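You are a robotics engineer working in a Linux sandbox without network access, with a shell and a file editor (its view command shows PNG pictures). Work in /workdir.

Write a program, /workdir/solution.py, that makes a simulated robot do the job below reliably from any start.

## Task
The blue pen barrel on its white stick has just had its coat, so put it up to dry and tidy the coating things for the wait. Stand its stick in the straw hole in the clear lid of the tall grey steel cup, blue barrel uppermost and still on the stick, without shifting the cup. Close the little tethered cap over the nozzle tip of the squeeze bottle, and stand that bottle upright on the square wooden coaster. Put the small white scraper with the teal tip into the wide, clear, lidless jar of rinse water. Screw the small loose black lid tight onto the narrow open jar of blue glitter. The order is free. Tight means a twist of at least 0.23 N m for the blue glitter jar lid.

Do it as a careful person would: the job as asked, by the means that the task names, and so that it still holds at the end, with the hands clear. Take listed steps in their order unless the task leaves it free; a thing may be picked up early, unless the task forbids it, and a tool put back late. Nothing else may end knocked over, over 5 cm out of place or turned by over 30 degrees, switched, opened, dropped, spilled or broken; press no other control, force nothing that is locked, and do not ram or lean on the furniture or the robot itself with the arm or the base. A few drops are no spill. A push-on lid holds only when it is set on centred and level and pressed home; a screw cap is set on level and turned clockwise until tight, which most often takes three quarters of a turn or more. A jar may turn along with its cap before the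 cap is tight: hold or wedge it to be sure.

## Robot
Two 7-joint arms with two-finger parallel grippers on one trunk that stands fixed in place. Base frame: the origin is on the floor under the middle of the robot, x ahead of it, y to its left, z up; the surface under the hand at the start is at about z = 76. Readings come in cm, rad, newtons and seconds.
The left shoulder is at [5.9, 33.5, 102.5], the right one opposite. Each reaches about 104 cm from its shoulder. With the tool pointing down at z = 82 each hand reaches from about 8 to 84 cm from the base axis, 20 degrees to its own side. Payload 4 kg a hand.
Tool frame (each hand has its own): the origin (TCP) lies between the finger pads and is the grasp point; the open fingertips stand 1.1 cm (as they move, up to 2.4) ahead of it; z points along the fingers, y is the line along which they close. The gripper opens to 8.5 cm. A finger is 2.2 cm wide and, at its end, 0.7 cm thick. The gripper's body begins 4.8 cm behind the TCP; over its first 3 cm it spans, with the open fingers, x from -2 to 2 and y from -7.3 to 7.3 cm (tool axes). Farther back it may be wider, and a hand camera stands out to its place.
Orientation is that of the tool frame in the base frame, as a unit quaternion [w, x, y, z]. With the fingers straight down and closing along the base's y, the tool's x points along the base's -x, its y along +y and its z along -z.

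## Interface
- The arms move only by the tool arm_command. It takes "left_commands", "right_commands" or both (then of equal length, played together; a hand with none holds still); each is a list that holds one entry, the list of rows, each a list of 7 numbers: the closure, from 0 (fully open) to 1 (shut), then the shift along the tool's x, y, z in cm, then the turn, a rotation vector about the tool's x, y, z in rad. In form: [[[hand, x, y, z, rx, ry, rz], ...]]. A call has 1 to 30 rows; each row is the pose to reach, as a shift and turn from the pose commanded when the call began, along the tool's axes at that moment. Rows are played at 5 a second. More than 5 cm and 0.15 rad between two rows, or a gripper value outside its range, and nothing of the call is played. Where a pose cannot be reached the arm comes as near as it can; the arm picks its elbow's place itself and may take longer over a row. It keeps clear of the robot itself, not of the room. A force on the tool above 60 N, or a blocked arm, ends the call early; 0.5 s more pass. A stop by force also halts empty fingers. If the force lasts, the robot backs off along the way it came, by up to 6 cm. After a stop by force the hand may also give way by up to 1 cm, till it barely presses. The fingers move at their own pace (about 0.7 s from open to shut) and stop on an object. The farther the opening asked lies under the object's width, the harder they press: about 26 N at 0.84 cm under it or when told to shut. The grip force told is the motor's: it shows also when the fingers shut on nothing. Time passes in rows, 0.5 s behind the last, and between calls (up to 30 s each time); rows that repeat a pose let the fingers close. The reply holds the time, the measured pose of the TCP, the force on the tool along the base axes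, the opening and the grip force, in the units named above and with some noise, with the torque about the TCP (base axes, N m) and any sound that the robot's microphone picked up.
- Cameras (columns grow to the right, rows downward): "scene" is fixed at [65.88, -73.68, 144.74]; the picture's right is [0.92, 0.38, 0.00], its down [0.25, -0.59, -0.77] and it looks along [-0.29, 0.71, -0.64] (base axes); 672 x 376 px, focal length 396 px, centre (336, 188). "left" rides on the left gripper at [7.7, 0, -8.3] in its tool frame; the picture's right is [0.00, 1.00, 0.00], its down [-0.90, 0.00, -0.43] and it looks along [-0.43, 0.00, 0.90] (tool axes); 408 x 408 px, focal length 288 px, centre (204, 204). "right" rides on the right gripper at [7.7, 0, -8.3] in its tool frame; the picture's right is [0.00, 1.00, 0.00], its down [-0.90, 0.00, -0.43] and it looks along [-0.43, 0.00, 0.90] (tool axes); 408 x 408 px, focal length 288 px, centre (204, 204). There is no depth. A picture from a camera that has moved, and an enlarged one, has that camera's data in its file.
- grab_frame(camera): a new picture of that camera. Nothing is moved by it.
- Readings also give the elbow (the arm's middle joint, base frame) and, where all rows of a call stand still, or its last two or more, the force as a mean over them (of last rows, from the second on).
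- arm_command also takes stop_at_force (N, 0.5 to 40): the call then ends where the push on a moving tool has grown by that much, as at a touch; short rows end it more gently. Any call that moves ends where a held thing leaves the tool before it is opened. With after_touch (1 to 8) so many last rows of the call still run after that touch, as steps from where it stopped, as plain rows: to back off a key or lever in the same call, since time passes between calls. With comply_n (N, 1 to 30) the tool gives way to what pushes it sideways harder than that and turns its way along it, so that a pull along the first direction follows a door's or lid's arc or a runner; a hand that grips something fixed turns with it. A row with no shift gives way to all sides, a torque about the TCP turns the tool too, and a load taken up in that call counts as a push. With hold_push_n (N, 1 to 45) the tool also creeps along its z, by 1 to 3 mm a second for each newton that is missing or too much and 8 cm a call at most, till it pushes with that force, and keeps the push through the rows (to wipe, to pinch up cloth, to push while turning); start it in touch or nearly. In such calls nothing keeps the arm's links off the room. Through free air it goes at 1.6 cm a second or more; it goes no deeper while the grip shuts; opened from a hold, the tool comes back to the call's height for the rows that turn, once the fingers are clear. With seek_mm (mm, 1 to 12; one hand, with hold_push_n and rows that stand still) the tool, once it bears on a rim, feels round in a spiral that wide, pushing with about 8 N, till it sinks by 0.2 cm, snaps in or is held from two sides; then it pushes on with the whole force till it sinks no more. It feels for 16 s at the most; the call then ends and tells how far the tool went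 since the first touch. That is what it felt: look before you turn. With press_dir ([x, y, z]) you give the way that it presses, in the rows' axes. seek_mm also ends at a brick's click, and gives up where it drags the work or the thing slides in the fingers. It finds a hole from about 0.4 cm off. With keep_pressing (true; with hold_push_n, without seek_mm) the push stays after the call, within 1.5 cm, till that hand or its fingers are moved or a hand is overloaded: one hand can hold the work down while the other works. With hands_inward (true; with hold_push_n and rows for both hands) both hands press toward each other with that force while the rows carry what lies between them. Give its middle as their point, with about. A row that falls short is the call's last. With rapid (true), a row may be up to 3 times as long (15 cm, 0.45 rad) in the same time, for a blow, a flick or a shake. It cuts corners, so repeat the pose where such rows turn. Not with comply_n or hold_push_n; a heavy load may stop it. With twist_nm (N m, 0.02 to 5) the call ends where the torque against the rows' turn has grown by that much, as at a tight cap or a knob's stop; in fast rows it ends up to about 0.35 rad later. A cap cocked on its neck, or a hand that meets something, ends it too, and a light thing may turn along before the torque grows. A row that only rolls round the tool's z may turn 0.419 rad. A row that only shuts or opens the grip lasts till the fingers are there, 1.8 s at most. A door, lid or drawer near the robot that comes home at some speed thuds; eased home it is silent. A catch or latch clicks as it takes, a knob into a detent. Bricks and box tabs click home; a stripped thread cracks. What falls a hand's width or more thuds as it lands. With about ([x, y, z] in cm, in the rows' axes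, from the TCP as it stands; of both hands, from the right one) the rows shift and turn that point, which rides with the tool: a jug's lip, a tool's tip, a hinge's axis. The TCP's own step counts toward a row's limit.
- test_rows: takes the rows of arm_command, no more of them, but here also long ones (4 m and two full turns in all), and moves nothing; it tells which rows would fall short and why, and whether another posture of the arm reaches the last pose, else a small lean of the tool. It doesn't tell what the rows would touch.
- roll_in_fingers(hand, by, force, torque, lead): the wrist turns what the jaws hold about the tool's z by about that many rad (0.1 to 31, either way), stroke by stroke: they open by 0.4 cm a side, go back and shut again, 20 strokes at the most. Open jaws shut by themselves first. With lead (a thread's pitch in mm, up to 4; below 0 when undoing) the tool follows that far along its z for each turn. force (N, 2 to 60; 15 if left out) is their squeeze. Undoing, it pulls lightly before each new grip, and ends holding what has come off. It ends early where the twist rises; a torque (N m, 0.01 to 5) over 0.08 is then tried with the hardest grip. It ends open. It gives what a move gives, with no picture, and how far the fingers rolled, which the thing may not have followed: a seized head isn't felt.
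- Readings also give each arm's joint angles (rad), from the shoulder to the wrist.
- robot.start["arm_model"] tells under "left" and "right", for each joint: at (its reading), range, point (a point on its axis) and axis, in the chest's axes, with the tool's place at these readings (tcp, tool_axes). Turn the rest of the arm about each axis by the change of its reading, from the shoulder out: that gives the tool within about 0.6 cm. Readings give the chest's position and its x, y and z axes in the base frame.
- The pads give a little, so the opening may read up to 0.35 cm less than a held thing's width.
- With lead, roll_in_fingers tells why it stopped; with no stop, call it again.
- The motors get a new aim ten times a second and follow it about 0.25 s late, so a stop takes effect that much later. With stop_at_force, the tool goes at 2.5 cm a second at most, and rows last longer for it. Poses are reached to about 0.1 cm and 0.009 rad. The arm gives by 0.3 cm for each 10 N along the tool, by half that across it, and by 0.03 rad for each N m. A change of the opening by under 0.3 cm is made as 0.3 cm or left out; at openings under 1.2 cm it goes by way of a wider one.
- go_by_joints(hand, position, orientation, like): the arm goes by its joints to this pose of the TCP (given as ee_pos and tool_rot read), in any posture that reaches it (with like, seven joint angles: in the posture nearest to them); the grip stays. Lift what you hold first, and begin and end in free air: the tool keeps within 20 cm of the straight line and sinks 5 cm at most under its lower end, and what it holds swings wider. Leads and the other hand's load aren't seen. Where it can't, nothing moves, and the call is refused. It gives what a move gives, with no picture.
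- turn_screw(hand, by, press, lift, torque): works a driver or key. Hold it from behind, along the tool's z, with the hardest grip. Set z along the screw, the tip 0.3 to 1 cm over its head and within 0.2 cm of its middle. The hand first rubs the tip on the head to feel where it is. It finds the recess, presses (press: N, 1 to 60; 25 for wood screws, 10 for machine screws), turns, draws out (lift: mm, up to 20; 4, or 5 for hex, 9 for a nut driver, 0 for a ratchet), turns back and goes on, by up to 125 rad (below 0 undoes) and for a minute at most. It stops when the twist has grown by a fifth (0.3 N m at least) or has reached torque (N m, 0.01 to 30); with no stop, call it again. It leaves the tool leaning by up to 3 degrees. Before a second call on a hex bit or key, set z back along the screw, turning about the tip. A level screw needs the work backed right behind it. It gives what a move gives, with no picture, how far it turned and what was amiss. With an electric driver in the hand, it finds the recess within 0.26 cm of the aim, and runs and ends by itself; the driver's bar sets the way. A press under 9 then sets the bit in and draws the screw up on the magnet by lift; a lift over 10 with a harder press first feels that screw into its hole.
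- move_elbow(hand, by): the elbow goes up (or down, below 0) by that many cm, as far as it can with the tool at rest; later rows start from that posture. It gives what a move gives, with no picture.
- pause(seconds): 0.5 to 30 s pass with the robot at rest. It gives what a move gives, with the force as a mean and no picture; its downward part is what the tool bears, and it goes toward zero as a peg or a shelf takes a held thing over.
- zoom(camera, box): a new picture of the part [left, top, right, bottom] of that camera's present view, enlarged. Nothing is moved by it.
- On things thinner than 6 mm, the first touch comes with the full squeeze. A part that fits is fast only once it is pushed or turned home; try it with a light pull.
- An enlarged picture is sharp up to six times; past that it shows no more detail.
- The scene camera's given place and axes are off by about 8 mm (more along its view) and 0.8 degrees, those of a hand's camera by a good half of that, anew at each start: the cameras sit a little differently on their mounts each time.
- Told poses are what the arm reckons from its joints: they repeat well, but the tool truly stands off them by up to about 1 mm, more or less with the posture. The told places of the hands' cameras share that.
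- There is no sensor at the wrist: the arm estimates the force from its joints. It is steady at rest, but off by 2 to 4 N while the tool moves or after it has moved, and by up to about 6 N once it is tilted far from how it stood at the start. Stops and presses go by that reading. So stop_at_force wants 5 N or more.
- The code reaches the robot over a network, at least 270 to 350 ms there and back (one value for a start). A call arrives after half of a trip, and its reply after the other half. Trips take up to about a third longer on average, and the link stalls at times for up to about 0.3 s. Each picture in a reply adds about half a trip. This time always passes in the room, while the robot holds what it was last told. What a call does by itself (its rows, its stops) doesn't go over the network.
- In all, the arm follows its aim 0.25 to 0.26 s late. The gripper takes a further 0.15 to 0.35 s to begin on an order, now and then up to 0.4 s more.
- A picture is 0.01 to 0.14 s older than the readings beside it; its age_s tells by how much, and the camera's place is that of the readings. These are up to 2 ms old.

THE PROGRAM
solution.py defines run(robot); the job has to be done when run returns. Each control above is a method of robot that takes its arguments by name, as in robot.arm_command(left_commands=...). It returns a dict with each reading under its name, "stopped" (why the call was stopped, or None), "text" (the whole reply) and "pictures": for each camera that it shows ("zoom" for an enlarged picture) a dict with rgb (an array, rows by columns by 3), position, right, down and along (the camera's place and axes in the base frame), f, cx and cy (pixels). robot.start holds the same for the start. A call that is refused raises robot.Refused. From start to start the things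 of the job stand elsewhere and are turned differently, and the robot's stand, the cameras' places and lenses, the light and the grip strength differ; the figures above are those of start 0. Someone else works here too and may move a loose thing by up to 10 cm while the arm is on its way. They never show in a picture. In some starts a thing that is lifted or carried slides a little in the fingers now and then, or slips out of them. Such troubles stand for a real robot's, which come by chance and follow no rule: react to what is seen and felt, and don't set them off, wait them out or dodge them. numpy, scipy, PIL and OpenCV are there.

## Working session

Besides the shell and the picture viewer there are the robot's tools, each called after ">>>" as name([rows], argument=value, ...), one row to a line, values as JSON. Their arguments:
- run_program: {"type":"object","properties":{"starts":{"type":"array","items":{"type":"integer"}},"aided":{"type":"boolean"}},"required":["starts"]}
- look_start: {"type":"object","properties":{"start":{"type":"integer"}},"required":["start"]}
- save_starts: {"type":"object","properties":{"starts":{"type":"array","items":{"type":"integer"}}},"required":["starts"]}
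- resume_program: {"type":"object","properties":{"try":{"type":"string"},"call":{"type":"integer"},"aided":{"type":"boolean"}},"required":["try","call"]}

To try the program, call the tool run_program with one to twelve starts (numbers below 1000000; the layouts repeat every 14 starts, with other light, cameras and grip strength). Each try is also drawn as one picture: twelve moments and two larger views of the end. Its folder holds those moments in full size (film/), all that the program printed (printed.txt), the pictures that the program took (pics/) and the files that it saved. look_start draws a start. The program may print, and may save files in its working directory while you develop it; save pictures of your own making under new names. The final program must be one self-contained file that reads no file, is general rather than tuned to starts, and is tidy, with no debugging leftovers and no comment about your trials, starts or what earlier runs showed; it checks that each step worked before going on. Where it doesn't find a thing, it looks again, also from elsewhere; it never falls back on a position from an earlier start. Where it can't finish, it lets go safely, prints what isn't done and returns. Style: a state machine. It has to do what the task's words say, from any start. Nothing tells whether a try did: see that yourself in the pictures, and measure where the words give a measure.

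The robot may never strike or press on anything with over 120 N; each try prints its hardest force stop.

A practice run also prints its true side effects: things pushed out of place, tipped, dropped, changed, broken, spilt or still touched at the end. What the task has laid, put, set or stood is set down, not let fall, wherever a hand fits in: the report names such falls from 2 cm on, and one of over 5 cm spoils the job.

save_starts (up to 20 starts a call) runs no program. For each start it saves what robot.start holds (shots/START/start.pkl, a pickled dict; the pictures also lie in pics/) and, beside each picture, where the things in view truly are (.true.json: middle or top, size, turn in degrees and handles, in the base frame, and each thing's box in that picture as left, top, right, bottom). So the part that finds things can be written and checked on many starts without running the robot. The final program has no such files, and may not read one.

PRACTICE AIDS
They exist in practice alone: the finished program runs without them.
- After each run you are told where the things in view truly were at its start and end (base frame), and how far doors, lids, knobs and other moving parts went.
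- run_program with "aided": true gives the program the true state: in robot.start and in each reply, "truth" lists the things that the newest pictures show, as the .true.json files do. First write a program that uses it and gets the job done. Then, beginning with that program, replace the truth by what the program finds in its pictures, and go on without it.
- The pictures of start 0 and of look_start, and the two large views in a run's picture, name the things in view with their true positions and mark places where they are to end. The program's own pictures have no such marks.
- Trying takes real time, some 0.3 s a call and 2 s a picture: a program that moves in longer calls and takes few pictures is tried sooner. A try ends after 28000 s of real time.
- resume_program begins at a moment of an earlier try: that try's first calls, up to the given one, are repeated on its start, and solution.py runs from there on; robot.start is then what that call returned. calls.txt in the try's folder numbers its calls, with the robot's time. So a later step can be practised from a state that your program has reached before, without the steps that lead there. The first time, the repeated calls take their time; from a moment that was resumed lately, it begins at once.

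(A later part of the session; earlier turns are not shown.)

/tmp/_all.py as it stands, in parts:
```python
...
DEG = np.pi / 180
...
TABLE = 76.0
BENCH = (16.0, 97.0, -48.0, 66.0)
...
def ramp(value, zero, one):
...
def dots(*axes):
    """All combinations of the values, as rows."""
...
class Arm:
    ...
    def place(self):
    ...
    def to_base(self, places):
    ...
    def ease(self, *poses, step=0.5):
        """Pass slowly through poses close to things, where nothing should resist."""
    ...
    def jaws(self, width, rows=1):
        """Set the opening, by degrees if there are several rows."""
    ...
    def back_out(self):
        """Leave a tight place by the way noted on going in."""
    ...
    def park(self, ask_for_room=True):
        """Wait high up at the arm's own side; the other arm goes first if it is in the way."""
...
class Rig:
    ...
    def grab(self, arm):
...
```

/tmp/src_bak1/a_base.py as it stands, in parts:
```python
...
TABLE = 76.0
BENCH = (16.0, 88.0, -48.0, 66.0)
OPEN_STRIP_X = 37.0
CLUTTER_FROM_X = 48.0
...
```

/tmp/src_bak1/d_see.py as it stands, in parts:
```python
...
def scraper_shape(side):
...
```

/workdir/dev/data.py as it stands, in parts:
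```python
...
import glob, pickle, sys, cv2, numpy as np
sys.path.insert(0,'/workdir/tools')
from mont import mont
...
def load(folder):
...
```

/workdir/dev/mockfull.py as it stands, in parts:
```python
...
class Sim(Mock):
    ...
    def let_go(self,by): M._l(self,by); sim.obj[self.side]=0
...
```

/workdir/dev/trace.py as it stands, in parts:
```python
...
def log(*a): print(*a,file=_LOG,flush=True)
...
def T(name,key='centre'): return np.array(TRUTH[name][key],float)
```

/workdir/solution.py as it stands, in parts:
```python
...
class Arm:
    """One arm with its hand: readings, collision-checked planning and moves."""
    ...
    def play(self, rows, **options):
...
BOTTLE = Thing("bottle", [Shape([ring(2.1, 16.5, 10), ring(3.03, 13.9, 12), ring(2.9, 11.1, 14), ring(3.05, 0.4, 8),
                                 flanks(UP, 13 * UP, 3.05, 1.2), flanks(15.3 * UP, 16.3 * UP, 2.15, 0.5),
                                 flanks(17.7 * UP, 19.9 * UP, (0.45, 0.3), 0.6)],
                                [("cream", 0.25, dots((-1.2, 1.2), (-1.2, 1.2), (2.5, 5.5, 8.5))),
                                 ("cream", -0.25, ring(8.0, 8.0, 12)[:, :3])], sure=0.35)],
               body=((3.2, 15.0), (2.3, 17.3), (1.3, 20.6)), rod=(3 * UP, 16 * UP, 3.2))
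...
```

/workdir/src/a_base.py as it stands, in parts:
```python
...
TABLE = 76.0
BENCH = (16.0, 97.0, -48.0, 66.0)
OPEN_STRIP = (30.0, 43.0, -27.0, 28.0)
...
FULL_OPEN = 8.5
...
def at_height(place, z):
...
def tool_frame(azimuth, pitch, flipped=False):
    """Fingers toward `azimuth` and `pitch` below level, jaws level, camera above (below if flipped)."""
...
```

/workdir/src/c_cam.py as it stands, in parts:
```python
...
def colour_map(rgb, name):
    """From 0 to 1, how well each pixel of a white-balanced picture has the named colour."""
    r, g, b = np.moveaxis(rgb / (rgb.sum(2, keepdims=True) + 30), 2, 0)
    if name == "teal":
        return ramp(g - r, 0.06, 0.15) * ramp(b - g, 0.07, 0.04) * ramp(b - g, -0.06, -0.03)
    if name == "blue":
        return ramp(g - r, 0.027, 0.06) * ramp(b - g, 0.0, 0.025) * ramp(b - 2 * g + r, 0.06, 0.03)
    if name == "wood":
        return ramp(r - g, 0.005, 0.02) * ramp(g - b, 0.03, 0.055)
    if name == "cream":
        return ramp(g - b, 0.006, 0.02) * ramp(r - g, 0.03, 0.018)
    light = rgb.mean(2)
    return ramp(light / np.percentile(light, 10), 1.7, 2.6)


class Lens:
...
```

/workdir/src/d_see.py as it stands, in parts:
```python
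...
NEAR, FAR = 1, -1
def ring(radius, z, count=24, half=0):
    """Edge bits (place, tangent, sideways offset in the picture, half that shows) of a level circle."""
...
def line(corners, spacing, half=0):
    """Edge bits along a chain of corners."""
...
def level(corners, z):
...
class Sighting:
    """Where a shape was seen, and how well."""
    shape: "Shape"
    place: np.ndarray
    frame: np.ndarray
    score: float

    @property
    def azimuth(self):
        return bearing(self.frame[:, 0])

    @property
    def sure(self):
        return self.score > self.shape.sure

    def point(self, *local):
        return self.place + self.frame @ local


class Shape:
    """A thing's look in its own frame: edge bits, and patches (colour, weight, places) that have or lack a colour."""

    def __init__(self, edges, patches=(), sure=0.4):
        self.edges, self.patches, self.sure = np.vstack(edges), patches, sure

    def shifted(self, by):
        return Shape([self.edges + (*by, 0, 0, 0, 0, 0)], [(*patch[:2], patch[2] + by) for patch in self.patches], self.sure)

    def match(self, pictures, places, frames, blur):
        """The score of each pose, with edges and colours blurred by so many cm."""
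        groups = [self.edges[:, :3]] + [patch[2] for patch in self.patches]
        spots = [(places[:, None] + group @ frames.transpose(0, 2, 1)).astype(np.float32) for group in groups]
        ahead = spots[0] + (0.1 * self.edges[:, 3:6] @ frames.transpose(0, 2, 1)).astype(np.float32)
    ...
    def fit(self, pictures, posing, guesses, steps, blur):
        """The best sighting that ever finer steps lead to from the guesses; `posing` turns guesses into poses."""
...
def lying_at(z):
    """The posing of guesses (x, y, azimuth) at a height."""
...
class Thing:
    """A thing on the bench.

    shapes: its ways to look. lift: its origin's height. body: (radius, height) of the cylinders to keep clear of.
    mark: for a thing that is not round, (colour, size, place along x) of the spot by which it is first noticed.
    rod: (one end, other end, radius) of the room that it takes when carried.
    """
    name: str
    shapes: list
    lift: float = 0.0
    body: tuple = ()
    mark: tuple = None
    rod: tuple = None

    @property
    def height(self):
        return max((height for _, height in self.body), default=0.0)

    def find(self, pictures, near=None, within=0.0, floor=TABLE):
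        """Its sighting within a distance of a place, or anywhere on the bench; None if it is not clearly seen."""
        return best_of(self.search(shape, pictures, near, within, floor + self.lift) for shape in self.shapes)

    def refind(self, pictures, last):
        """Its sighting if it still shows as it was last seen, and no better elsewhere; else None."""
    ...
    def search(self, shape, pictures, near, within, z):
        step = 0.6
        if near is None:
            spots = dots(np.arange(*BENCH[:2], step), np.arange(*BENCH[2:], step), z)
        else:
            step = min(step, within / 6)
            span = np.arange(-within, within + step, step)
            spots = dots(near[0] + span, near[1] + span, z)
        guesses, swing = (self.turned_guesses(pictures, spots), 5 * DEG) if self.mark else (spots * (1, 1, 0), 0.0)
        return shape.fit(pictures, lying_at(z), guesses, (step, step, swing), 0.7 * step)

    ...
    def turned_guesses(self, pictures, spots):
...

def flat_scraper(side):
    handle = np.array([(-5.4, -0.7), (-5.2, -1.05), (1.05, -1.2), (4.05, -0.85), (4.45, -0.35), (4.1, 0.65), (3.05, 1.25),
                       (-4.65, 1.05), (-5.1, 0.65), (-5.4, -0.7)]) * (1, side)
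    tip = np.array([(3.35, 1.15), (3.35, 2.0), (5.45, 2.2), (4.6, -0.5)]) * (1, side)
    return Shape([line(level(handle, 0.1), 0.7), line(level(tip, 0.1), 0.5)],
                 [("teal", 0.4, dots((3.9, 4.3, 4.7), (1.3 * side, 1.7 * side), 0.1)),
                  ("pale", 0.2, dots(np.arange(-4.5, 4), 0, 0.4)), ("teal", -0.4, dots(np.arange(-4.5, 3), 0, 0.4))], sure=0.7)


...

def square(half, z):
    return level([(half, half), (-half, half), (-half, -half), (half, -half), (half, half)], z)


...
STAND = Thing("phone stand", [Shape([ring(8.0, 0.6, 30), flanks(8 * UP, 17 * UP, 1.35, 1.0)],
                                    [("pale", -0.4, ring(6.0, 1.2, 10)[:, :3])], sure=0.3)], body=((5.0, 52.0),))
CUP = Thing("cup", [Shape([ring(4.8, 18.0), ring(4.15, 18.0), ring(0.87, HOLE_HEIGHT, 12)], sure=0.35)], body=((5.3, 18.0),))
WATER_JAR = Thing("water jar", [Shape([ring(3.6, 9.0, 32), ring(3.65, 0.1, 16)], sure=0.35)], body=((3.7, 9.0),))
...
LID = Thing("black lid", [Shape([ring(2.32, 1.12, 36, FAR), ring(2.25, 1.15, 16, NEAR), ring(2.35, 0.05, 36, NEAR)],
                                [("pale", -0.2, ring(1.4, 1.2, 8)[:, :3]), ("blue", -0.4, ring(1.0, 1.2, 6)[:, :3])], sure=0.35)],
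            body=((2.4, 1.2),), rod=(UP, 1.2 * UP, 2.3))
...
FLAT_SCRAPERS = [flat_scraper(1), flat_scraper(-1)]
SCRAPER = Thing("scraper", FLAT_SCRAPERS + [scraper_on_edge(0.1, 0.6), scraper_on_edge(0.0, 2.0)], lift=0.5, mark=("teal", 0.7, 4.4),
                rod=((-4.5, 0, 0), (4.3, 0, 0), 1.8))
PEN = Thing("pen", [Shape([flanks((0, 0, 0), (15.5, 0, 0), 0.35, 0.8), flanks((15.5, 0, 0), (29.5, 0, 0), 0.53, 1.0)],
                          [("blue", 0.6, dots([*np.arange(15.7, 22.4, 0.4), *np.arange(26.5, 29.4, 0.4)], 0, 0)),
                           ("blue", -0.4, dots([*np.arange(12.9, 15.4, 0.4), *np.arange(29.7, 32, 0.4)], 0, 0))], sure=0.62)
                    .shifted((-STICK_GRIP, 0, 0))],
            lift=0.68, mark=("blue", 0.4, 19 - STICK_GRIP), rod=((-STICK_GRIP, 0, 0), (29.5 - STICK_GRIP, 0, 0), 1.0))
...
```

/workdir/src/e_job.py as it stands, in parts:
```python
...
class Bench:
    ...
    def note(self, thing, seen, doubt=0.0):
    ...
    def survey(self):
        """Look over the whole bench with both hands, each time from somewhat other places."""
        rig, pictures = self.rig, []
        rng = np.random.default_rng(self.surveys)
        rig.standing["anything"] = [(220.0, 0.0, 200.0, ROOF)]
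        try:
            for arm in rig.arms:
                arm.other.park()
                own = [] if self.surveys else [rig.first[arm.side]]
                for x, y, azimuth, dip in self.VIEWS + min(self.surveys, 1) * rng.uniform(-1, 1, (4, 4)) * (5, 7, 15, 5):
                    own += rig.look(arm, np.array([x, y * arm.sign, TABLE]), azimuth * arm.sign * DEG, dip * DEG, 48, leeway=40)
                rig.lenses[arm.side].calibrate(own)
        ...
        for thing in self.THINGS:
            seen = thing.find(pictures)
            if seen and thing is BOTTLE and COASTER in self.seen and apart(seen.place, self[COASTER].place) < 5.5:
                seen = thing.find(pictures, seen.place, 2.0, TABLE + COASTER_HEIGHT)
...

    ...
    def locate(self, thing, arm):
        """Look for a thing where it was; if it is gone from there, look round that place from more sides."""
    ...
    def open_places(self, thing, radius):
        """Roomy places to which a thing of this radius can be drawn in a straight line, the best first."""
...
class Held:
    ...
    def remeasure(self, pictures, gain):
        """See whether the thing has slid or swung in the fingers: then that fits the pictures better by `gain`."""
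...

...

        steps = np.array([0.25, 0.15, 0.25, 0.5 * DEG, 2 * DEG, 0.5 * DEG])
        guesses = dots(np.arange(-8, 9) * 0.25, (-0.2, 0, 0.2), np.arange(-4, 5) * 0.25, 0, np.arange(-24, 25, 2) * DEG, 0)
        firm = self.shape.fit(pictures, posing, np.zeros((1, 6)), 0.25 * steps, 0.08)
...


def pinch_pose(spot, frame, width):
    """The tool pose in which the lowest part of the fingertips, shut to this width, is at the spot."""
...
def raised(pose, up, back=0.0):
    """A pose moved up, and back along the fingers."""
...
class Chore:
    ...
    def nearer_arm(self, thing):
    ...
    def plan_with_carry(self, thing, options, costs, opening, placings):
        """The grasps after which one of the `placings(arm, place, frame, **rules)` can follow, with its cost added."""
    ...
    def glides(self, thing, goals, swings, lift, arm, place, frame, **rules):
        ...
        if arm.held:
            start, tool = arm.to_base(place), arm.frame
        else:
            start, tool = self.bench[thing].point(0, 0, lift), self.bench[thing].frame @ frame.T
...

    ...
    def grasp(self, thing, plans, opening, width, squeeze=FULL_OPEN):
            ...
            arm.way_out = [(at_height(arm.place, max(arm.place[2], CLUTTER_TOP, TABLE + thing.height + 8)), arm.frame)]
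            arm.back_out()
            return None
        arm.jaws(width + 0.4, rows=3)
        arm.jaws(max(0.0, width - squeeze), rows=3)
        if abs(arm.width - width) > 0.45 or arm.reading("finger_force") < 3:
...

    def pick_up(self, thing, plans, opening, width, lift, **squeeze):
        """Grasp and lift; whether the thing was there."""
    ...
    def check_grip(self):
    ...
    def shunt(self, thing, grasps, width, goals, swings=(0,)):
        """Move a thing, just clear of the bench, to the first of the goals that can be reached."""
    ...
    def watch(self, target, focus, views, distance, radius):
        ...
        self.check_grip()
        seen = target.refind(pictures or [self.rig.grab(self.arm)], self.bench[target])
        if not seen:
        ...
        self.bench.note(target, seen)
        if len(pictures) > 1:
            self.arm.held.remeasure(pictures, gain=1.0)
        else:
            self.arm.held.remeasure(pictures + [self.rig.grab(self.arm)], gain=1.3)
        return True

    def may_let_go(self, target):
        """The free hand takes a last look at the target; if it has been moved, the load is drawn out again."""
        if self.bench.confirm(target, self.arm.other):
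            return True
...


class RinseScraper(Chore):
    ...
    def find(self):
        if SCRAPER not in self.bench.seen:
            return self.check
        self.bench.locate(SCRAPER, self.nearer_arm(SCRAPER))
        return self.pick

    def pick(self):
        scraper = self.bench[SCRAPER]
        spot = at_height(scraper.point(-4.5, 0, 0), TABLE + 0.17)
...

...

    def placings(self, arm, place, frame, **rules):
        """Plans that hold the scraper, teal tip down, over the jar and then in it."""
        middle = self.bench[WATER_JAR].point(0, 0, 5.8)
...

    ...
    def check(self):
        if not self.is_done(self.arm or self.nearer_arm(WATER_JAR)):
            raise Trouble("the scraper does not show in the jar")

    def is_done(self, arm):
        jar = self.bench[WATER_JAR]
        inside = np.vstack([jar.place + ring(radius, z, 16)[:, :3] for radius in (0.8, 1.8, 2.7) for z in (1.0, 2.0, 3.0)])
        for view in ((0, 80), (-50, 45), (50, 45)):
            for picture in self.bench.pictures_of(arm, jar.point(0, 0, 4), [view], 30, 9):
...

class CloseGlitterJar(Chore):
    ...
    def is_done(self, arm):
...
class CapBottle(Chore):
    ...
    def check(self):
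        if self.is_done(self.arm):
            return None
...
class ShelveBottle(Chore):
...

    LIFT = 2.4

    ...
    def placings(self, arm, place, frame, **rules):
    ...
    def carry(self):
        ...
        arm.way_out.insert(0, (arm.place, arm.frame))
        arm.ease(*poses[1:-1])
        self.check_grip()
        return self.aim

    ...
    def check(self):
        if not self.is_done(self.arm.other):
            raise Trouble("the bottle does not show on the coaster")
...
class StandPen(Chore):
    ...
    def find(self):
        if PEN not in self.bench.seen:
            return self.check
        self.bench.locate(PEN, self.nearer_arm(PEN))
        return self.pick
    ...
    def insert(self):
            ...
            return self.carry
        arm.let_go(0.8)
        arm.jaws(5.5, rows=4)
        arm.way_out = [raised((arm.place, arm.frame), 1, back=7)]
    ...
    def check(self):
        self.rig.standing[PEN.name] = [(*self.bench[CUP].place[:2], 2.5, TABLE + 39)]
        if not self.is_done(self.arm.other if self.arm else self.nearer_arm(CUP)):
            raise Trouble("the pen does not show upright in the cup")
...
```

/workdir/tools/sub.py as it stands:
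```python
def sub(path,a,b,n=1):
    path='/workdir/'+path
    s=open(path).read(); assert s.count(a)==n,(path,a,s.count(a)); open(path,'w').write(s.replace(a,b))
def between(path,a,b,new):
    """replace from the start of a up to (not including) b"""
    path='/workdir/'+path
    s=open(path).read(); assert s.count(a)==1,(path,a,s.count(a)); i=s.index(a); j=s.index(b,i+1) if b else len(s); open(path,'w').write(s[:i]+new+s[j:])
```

View /workdir/view/a.png

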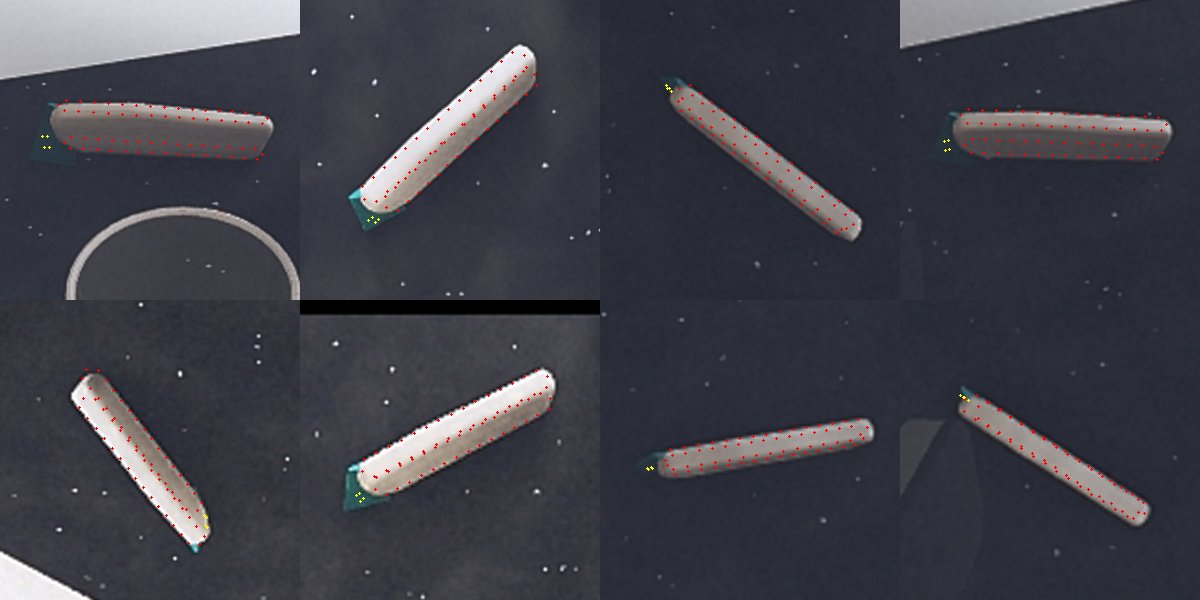

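```bash
cd /workdir && cat > /tmp/ed.py <<'E'
import sys; sys.path.insert(0,'/workdir/tools')
from sub import *
between('src/d_see.py','def flat_scraper(side):','def square(half, z):','''def scraper_shape(edges, blade, spine):
    """A teal blade on a pale handle; unlike on the pen, the colour ends there."""
    beyond = dots(np.arange(6.5, 10), 0, 0.3)
    return Shape(edges, [("teal", 0.4, blade), ("pale", 0.2, spine), ("teal", -0.4, spine),
                         ("teal", -0.3, beyond), ("blue", -0.3, beyond)], sure=0.75)


def flat_scraper(side):
    handle = np.array([(-5.4, -0.7), (-5.2, -1.05), (1.05, -1.2), (4.05, -0.85), (4.45, -0.35), (4.1, 0.65), (3.05, 1.25),
                       (-4.65, 1.05), (-5.1, 0.65), (-5.4, -0.7)]) * (1, side)
    tip = np.array([(3.35, 1.15), (3.35, 2.0), (5.45, 2.2), (4.6, -0.5)]) * (1, side)
    return scraper_shape([line(level(handle, 0.1), 0.7), line(level(tip, 0.1), 0.5)],
                         dots((3.9, 4.3, 4.7), (1.3 * side, 1.7 * side), 0.1), dots(np.arange(-4.5, 3), 0, 0.4))


def scraper_on_edge(slope, blade_height):
    """It rests on its straight edge or, sloping, on the corner of its blade."""
    def sloping(corners, z):
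        return np.array([(x, y, z + slope * (x + 5)) for x, y in corners])

    outline = ((-5.2, -0.42), (4.0, -0.42), (4.0, 0.42), (-5.2, 0.42), (-5.2, -0.42))
    return scraper_shape([line(sloping(outline, 1.6), 0.6, FAR), line(sloping(outline, -0.3), 0.6, NEAR)],
                         dots((4.7, 4.9), 0, (blade_height - 0.3, blade_height + 0.3)), sloping(dots(np.arange(-4.5, 3), 0), 0.7))


''')
sub('src/c_cam.py','''    light = rgb.mean(2)
''','''    light = rgb.mean(2)
    if name == "gleam":
        return ramp(cv2.morphologyEx(light, cv2.MORPH_TOPHAT, np.ones((5, 5))) / (light + 20), 0.05, 0.15)
''')
sub('src/d_see.py','''[("pale", -0.2, ring(1.4, 1.2, 8)[:, :3]), ("blue", -0.4, ring(1.0, 1.2, 6)[:, :3])], sure=0.35)],''','''[("pale", -0.2, ring(1.4, 1.2, 8)[:, :3]), ("blue", -0.4, ring(1.0, 1.2, 6)[:, :3]),
                                 ("gleam", -0.6, ring(2.3, 0.6, 24)[:, :3])], sure=0.3)],''')
E
python3 /tmp/ed.py; cat > dev/t_margin.py <<'E'
"""true vs best false survey score: t_margin.py THING,THING folders"""
import sys; sys.path.insert(0,'/workdir/dev')
from data import *
import itertools,os,re,collections
R=collections.defaultdict(list)
for f in sys.argv[2:]:
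    f=os.path.basename(f); P,d=load(f); n=0
    for k,g in itertools.groupby(range(len(P)),key=lambda i:P[i].tag or 'Job.survey'):
        if k!='Job.survey': continue
        pics=[P[i] for i in g if P[i].camera!='scene']; n+=1
        if n>(3 if f.startswith('014') else 1)+(f=='014_start5'): break
        for name in sys.argv[1].split(','):
            th=globals()[name]; z=TABLE+th.lift; step=.6
            spots=dots(np.arange(*BENCH[:2],step),np.arange(*BENCH[2:],step),z)
            def go(spots):
                G,sw=(th.turned_guesses(pics,spots),5*DEG) if th.mark else (spots*(1,1,0),0.)
                return max((sh.fit(pics,lying_at(z),G,(step,step,sw),.7*step) for sh in th.shapes),key=lambda s:s.score)
            a=go(spots); b=go(spots[np.linalg.norm(spots-a.place,axis=1)>(18 if th is PEN else 10 if th.mark else 4)])
            R[name].append((round(a.score,2),round(b.score,2),tuple(b.place[:2].round().astype(int).tolist()),f[2]+'_'+f[9:]+f'.{n}'))
for k,v in R.items():
    print(k,len(v),'\n lowest true',*sorted(v)[:4],'\n highest false',*sorted(v,key=lambda x:-x[1])[:4])
E
(python3 dev/t_margin.py LID runs/01[34]_* > /tmp/m1.txt &  python3 dev/t_margin.py SCRAPER runs/01[34]_* > /tmp/m2.txt; wait); cat /tmp/m1.txt /tmp/m2.txt
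```

```text
LID 25 
 lowest true (0.39, 0.21, (82, -12), '4_0.3') (0.39, 0.29, (72, 29), '4_5.4') (0.4, 0.29, (82, 27), '4_0.2') (0.44, 0.22, (52, 21), '4_5.2') 
 highest false (0.48, 0.32, (94, 28), '4_2.3') (0.4, 0.29, (82, 27), '4_0.2') (0.39, 0.29, (72, 29), '4_5.4') (0.53, 0.28, (90, 23), '3_41.1')
SCRAPER 25 
 lowest true (0.61, 0.46, (55, 59), '4_0.3') (0.72, 0.5, (27, 41), '4_2.3') (0.73, 0.44, (85, 19), '4_10.3') (0.83, 0.7, (63, -21), '4_5.4') 
 highest false (1.25, 0.82, (64, -21), '3_33.1') (1.26, 0.81, (64, -15), '3_39.1') (1.29, 0.81, (69, -25), '3_41.1') (1.38, 0.81, (65, -25), '4_10.1')
```

```bash
cd /workdir && cat > /tmp/ed.py <<'E'
import sys; sys.path.insert(0,'/workdir/tools')
from sub import *
between('src/d_see.py','def scraper_shape(edges','def flat_scraper(side):','''def scraper_shape(edges, blade, spine):
    """A teal blade on a pale handle; unlike the pen's barrel, it has no colour elsewhere."""
    beyond = dots(np.arange(6.5, 9), 0, 0.3)
    return Shape(edges, [("teal", 0.4, blade), ("pale", 0.2, spine), ("teal", -0.4, spine),
                         ("blue", -0.5, spine), ("blue", -0.3, beyond)], sure=0.72)


''')
sub('src/d_see.py','[:, :3])], sure=0.3)],\n            body=((2.4, 1.2),)','[:, :3])], sure=0.35)],\n            body=((2.4, 1.2),)')
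E
python3 /tmp/ed.py; (python3 dev/t_margin.py SCRAPER runs/013_start3[39] runs/013_start41 runs/014_* > /tmp/m1.txt &  python3 dev/t_margin.py GLITTER_JAR,WATER_JAR,BOTTLE,CUP,COASTER,PEN runs/013_* > /tmp/m2.txt; wait); cat /tmp/m1.txt /tmp/m2.txt
```

```text
SCRAPER 16 
 lowest true (0.61, 0.44, (85, 19), '4_10.3') (0.61, 0.54, (66, -19), '4_0.3') (0.62, 0.5, (27, 41), '4_2.3') (0.83, 0.62, (64, -20), '4_5.4') 
 highest false (1.25, 0.77, (64, -20), '3_33.1') (1.26, 0.76, (64, -16), '3_39.1') (1.29, 0.7, (69, -25), '3_41.1') (1.2, 0.7, (63, -21), '4_5.1')
GLITTER_JAR 12 
 lowest true (0.73, 0.37, (94, 43), '3_32.1') (0.73, 0.46, (94, 31), '3_39.1') (0.75, 0.45, (94, 22), '3_38.1') (0.77, 0.4, (95, 27), '3_31.1') 
 highest false (0.73, 0.46, (94, 31), '3_39.1') (0.8, 0.45, (94, 27), '3_37.1') (0.75, 0.45, (94, 22), '3_38.1') (0.8, 0.42, (94, 27), '3_35.1')
WATER_JAR 12 
 lowest true (0.56, 0.23, (74, -38), '3_36.1') (0.58, 0.21, (97, -20), '3_33.1') (0.58, 0.25, (90, 48), '3_39.1') (0.59, 0.25, (91, -19), '3_31.1') 
 highest false (0.59, 0.25, (91, -19), '3_31.1') (0.58, 0.25, (90, 48), '3_39.1') (0.67, 0.24, (89, -19), '3_35.1') (0.69, 0.24, (90, -24), '3_38.1')
BOTTLE 12 
 lowest true (0.49, 0.27, (82, 32), '3_39.1') (0.53, 0.24, (77, 16), '3_34.1') (0.54, 0.3, (82, 22), '3_38.1') (0.54, 0.33, (34, 46), '3_36.1') 
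 highest false (0.58, 0.38, (34, 44), '3_37.1') (0.54, 0.34, (87, 22), '3_41.1') (0.54, 0.33, (34, 46), '3_36.1') (0.59, 0.32, (29, 42), '3_33.1')
CUP 12 
 lowest true (0.62, 0.23, (84, -2), '3_31.1') (0.64, 0.19, (57, -32), '3_35.1') (0.64, 0.21, (58, -31), '3_40.1') (0.64, 0.24, (83, -1), '3_32.1') 
 highest false (0.64, 0.24, (83, -1), '3_32.1') (0.66, 0.24, (58, -31), '3_42.1') (0.62, 0.23, (84, -2), '3_31.1') (0.67, 0.23, (59, -31), '3_33.1')
COASTER 12 
 lowest true (1.03, 0.53, (70, -46), '3_41.1') (1.04, 0.47, (75, -40), '3_34.1') (1.12, 0.4, (64, -40), '3_35.1') (1.12, 0.42, (64, -42), '3_42.1') 
 highest false (1.03, 0.53, (70, -46), '3_41.1') (1.16, 0.49, (64, -41), '3_31.1') (1.17, 0.49, (64, -43), '3_33.1') (1.04, 0.47, (75, -40), '3_34.1')
PEN 12 
 lowest true (0.83, 0.43, (60, -47), '3_36.1') (0.86, 0.45, (65, -48), '3_33.1') (0.87, 0.46, (64, -49), '3_42.1') (0.89, 0.44, (66, -49), '3_37.1') 
 highest false (0.91, 0.56, (66, -49), '3_35.1') (0.97, 0.55, (85, 38), '3_41.1') (0.99, 0.52, (65, -50), '3_40.1') (1.03, 0.5, (89, 45), '3_39.1')
```

```bash
cd /workdir && cat > /tmp/ed.py <<'E'
import sys; sys.path.insert(0,'/workdir/tools')
from sub import *
D,E='src/d_see.py','src/e_job.py'
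sub(D,'sure=0.72)','sure=0.8)')
sub('src/a_base.py','BENCH = (16.0, 97.0, -48.0, 66.0)','BENCH = (16.0, 88.0, -48.0, 66.0)\nBACK_STRIP = (70.0, 100.0, -48.0, 66.0)')
sub(D,'''of the room that it takes when carried.
''','''of the room that it takes when carried. region: where it may be.
''')
sub(D,'''    rod: tuple = None
''','''    rod: tuple = None
    region: tuple = BENCH
''')
sub(D,'np.arange(*BENCH[:2], step), np.arange(*BENCH[2:], step)','np.arange(*self.region[:2], step), np.arange(*self.region[2:], step)')
sub(D,'sure=0.3)], body=((5.0, 52.0),))','sure=0.3)],\n              body=((5.0, 52.0),), region=BACK_STRIP)')
sub(E,'''            seen = thing.find(pictures)
''','''            last = self.seen.get(thing)
            seen = (last and thing.find(pictures, last.place, 3.0)) or thing.find(pictures)
''')
sub(E,'''        if SCRAPER not in self.bench.seen:
            return self.check
''','''        if self.failures and self.is_done(self.nearer_arm(WATER_JAR)):
            return None
''')
sub(E,'''        if PEN not in self.bench.seen:
            return self.check
''','''        if self.failures and self.is_done(self.nearer_arm(CUP)):
            return None
''')
sub(E,'self.is_done(self.arm or self.nearer_arm(WATER_JAR))','self.is_done(self.arm)')
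sub(E,'self.is_done(self.arm.other if self.arm else self.nearer_arm(CUP))','self.is_done(self.arm.other)')
sub(E,'''        self.rig.standing[PEN.name] = [(*self.bench[CUP].place[:2], 2.5, TABLE + 39)]
''','')
sub(E,'''        arm.let_go(0.8)
''','''        self.rig.standing[PEN.name] = [(*cup.place[:2], 2.5, TABLE + 39)]
        arm.let_go(0.8)
''')
sub(E,'for z in (1.0, 2.0, 3.0)])','for z in (0.6, 1.3, 2.0)])')
sub(E,'((0, 80), (-50, 45), (50, 45))','((0, 80), (-60, 62), (60, 62))')
between(E,'''    def pick(self):
        scraper = self.bench[SCRAPER]''','''    def placings(self, arm, place, frame, **rules):
        """Plans that hold the scraper''','''    @property
    def width(self):
        return 2.2 if self.bench[SCRAPER].shape in FLAT_SCRAPERS else 1.0

    def pinch(self, along, pitch, flipped):
        scraper = self.bench[SCRAPER]
        spot = at_height(scraper.point(along, 0, 0), TABLE + 0.17)
        return pinch_pose(spot, tool_frame(scraper.azimuth, pitch * DEG, flipped), self.width)

    def pick(self):
        ways = list(product((55, 66, 77, 88, 99), (False, True)))
        poses = [self.pinch(-4.5, *way) for way in ways]
        costs = [0.03 * abs(pitch - 68) + flipped for pitch, flipped in ways]
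        plans = self.plan_with_carry(SCRAPER, [[raised(pose, 9), pose] for pose in poses], costs, 4.4, self.placings)
        if not plans:
            return self.draw_out
        return self.carry if self.pick_up(SCRAPER, plans, 4.4, self.width, lift=9) else self.find

    def draw_out(self):
        """The end of the handle is hemmed in: take the scraper by its middle and lay it in the open."""
        grasps = [self.pinch(*way) for way in product((-3, 1), (50, 70, 90, 110, 130), (False, True))]
        self.shunt(SCRAPER, grasps, self.width, self.bench.open_places(SCRAPER, 5.5), swings=(-30, 30, -70, 70))
        return self.find

''')
sub(E,'LIFT = 2.4','LIFT = 4.0')
sub(E,'np.arange(-8, 9) * 0.25, (-0.2, 0, 0.2)','np.arange(-12, 13) * 0.25, (-0.2, 0, 0.2)')
between(E,'''        seen = target.refind(pictures or''','''    def may_let_go''','''        if len(pictures) > 1:
            self.arm.held.remeasure(pictures, gain=1.0)
        else:
            self.arm.held.remeasure(pictures + [self.rig.grab(self.arm)], gain=1.3)
        seen = target.refind(pictures or [self.rig.grab(self.arm)], self.bench[target])
        self.bench.note(target, seen or self.bench.locate(target, self.arm.other))
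        return bool(seen)

''')
sub(E,'''            start, tool = arm.to_base(place), arm.frame
''','''            start, tool = at_height(arm.to_base(place), TABLE + thing.lift + lift), arm.frame
''')
sub(E,'''        arm.ease(*poses[1:-1])
        self.check_grip()
        return self.aim''','''        arm.ease(*poses[:-1])
        self.check_grip()
        return self.aim''')
sub(E,'''            arm.back_out()
            arm.park()
        return self.survey''','''            arm.back_out()
            arm.park()
            arm.jaws(FULL_OPEN)
        return self.survey''')
E
python3 /tmp/ed.py; grep -n "PEN.name" src/e_job.py; (python3 dev/mockfull.py 0 1 2 3 4 5 6 > /tmp/m1.txt 2>&1 & python3 dev/mockfull.py 7 8 9 10 11 12 13 > /tmp/m2.txt 2>&1; wait); cat /tmp/m1.txt /tmp/m2.txt | grep -vE "^Done|^cpu|^clock" | tr '\n' ' '
```

```text
730:        self.rig.standing[PEN.name] = [(*cup.place[:2], 2.5, TABLE + 39)]
--- start 0 --- start 1 --- start 2 --- start 3 --- start 4 --- start 5 --- start 6 --- start 7 --- start 8 --- start 9 --- start 10 --- start 11 --- start 12 --- start 13 
```

```bash
cd /workdir && cat > dev/drops.py <<'E'

# ---- dev: let each thing fall once during its lift or carry, to practise the recovery
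_dropped=set(); MODE={}
_move=Arm.move; _leg=Arm.fly_leg
def _mode():
    return MODE.setdefault('m','lift' if round(T('rinse water jar')[1]) in (42,29) else 'carry')
def _drop(self):
    _dropped.add(self.held.thing.name); log('   DROP',self.held.thing.name,self.place)
    c=self.closure; self.play([[max(0,1-(self.width+1.0)/FULL_OPEN),0,0,0,0,0,0]]*3)
    self.play([[c,0,0,0,0,0,0]]*2)
def _move_drop(self,place,frame=None,**o):
    if self.held and self.held.thing.name not in _dropped and place[2]-self.place[2]>1 and (_mode()=='lift' or self.held.thing is BOTTLE):
        _move(self,at_height(place,min(place[2],self.place[2]+8)),frame,**o); _drop(self)
    return _move(self,place,frame,**o)
def _leg_drop(self,goal,splits=3):
    if self.held and self.held.thing.name not in _dropped:
        _leg(self,self.posture+(goal-self.posture)*0.25,splits); _drop(self)
    return _leg(self,goal,splits)
Arm.move=_move_drop; Arm.fly_leg=_leg_drop
E
sed -i 's/        _leg(self,self.posture+(goal-self.posture)\*0.25,splits); _drop(self)/        _dropped.add(self.held.thing.name); _leg(self,self.posture+(goal-self.posture)*0.25,splits); _drop(self)/' dev/drops.py
cat src/*.py dev/trace.py dev/full.py dev/drops.py > solution.py; python3 -c "import solution"
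```

```text
(no output)
```

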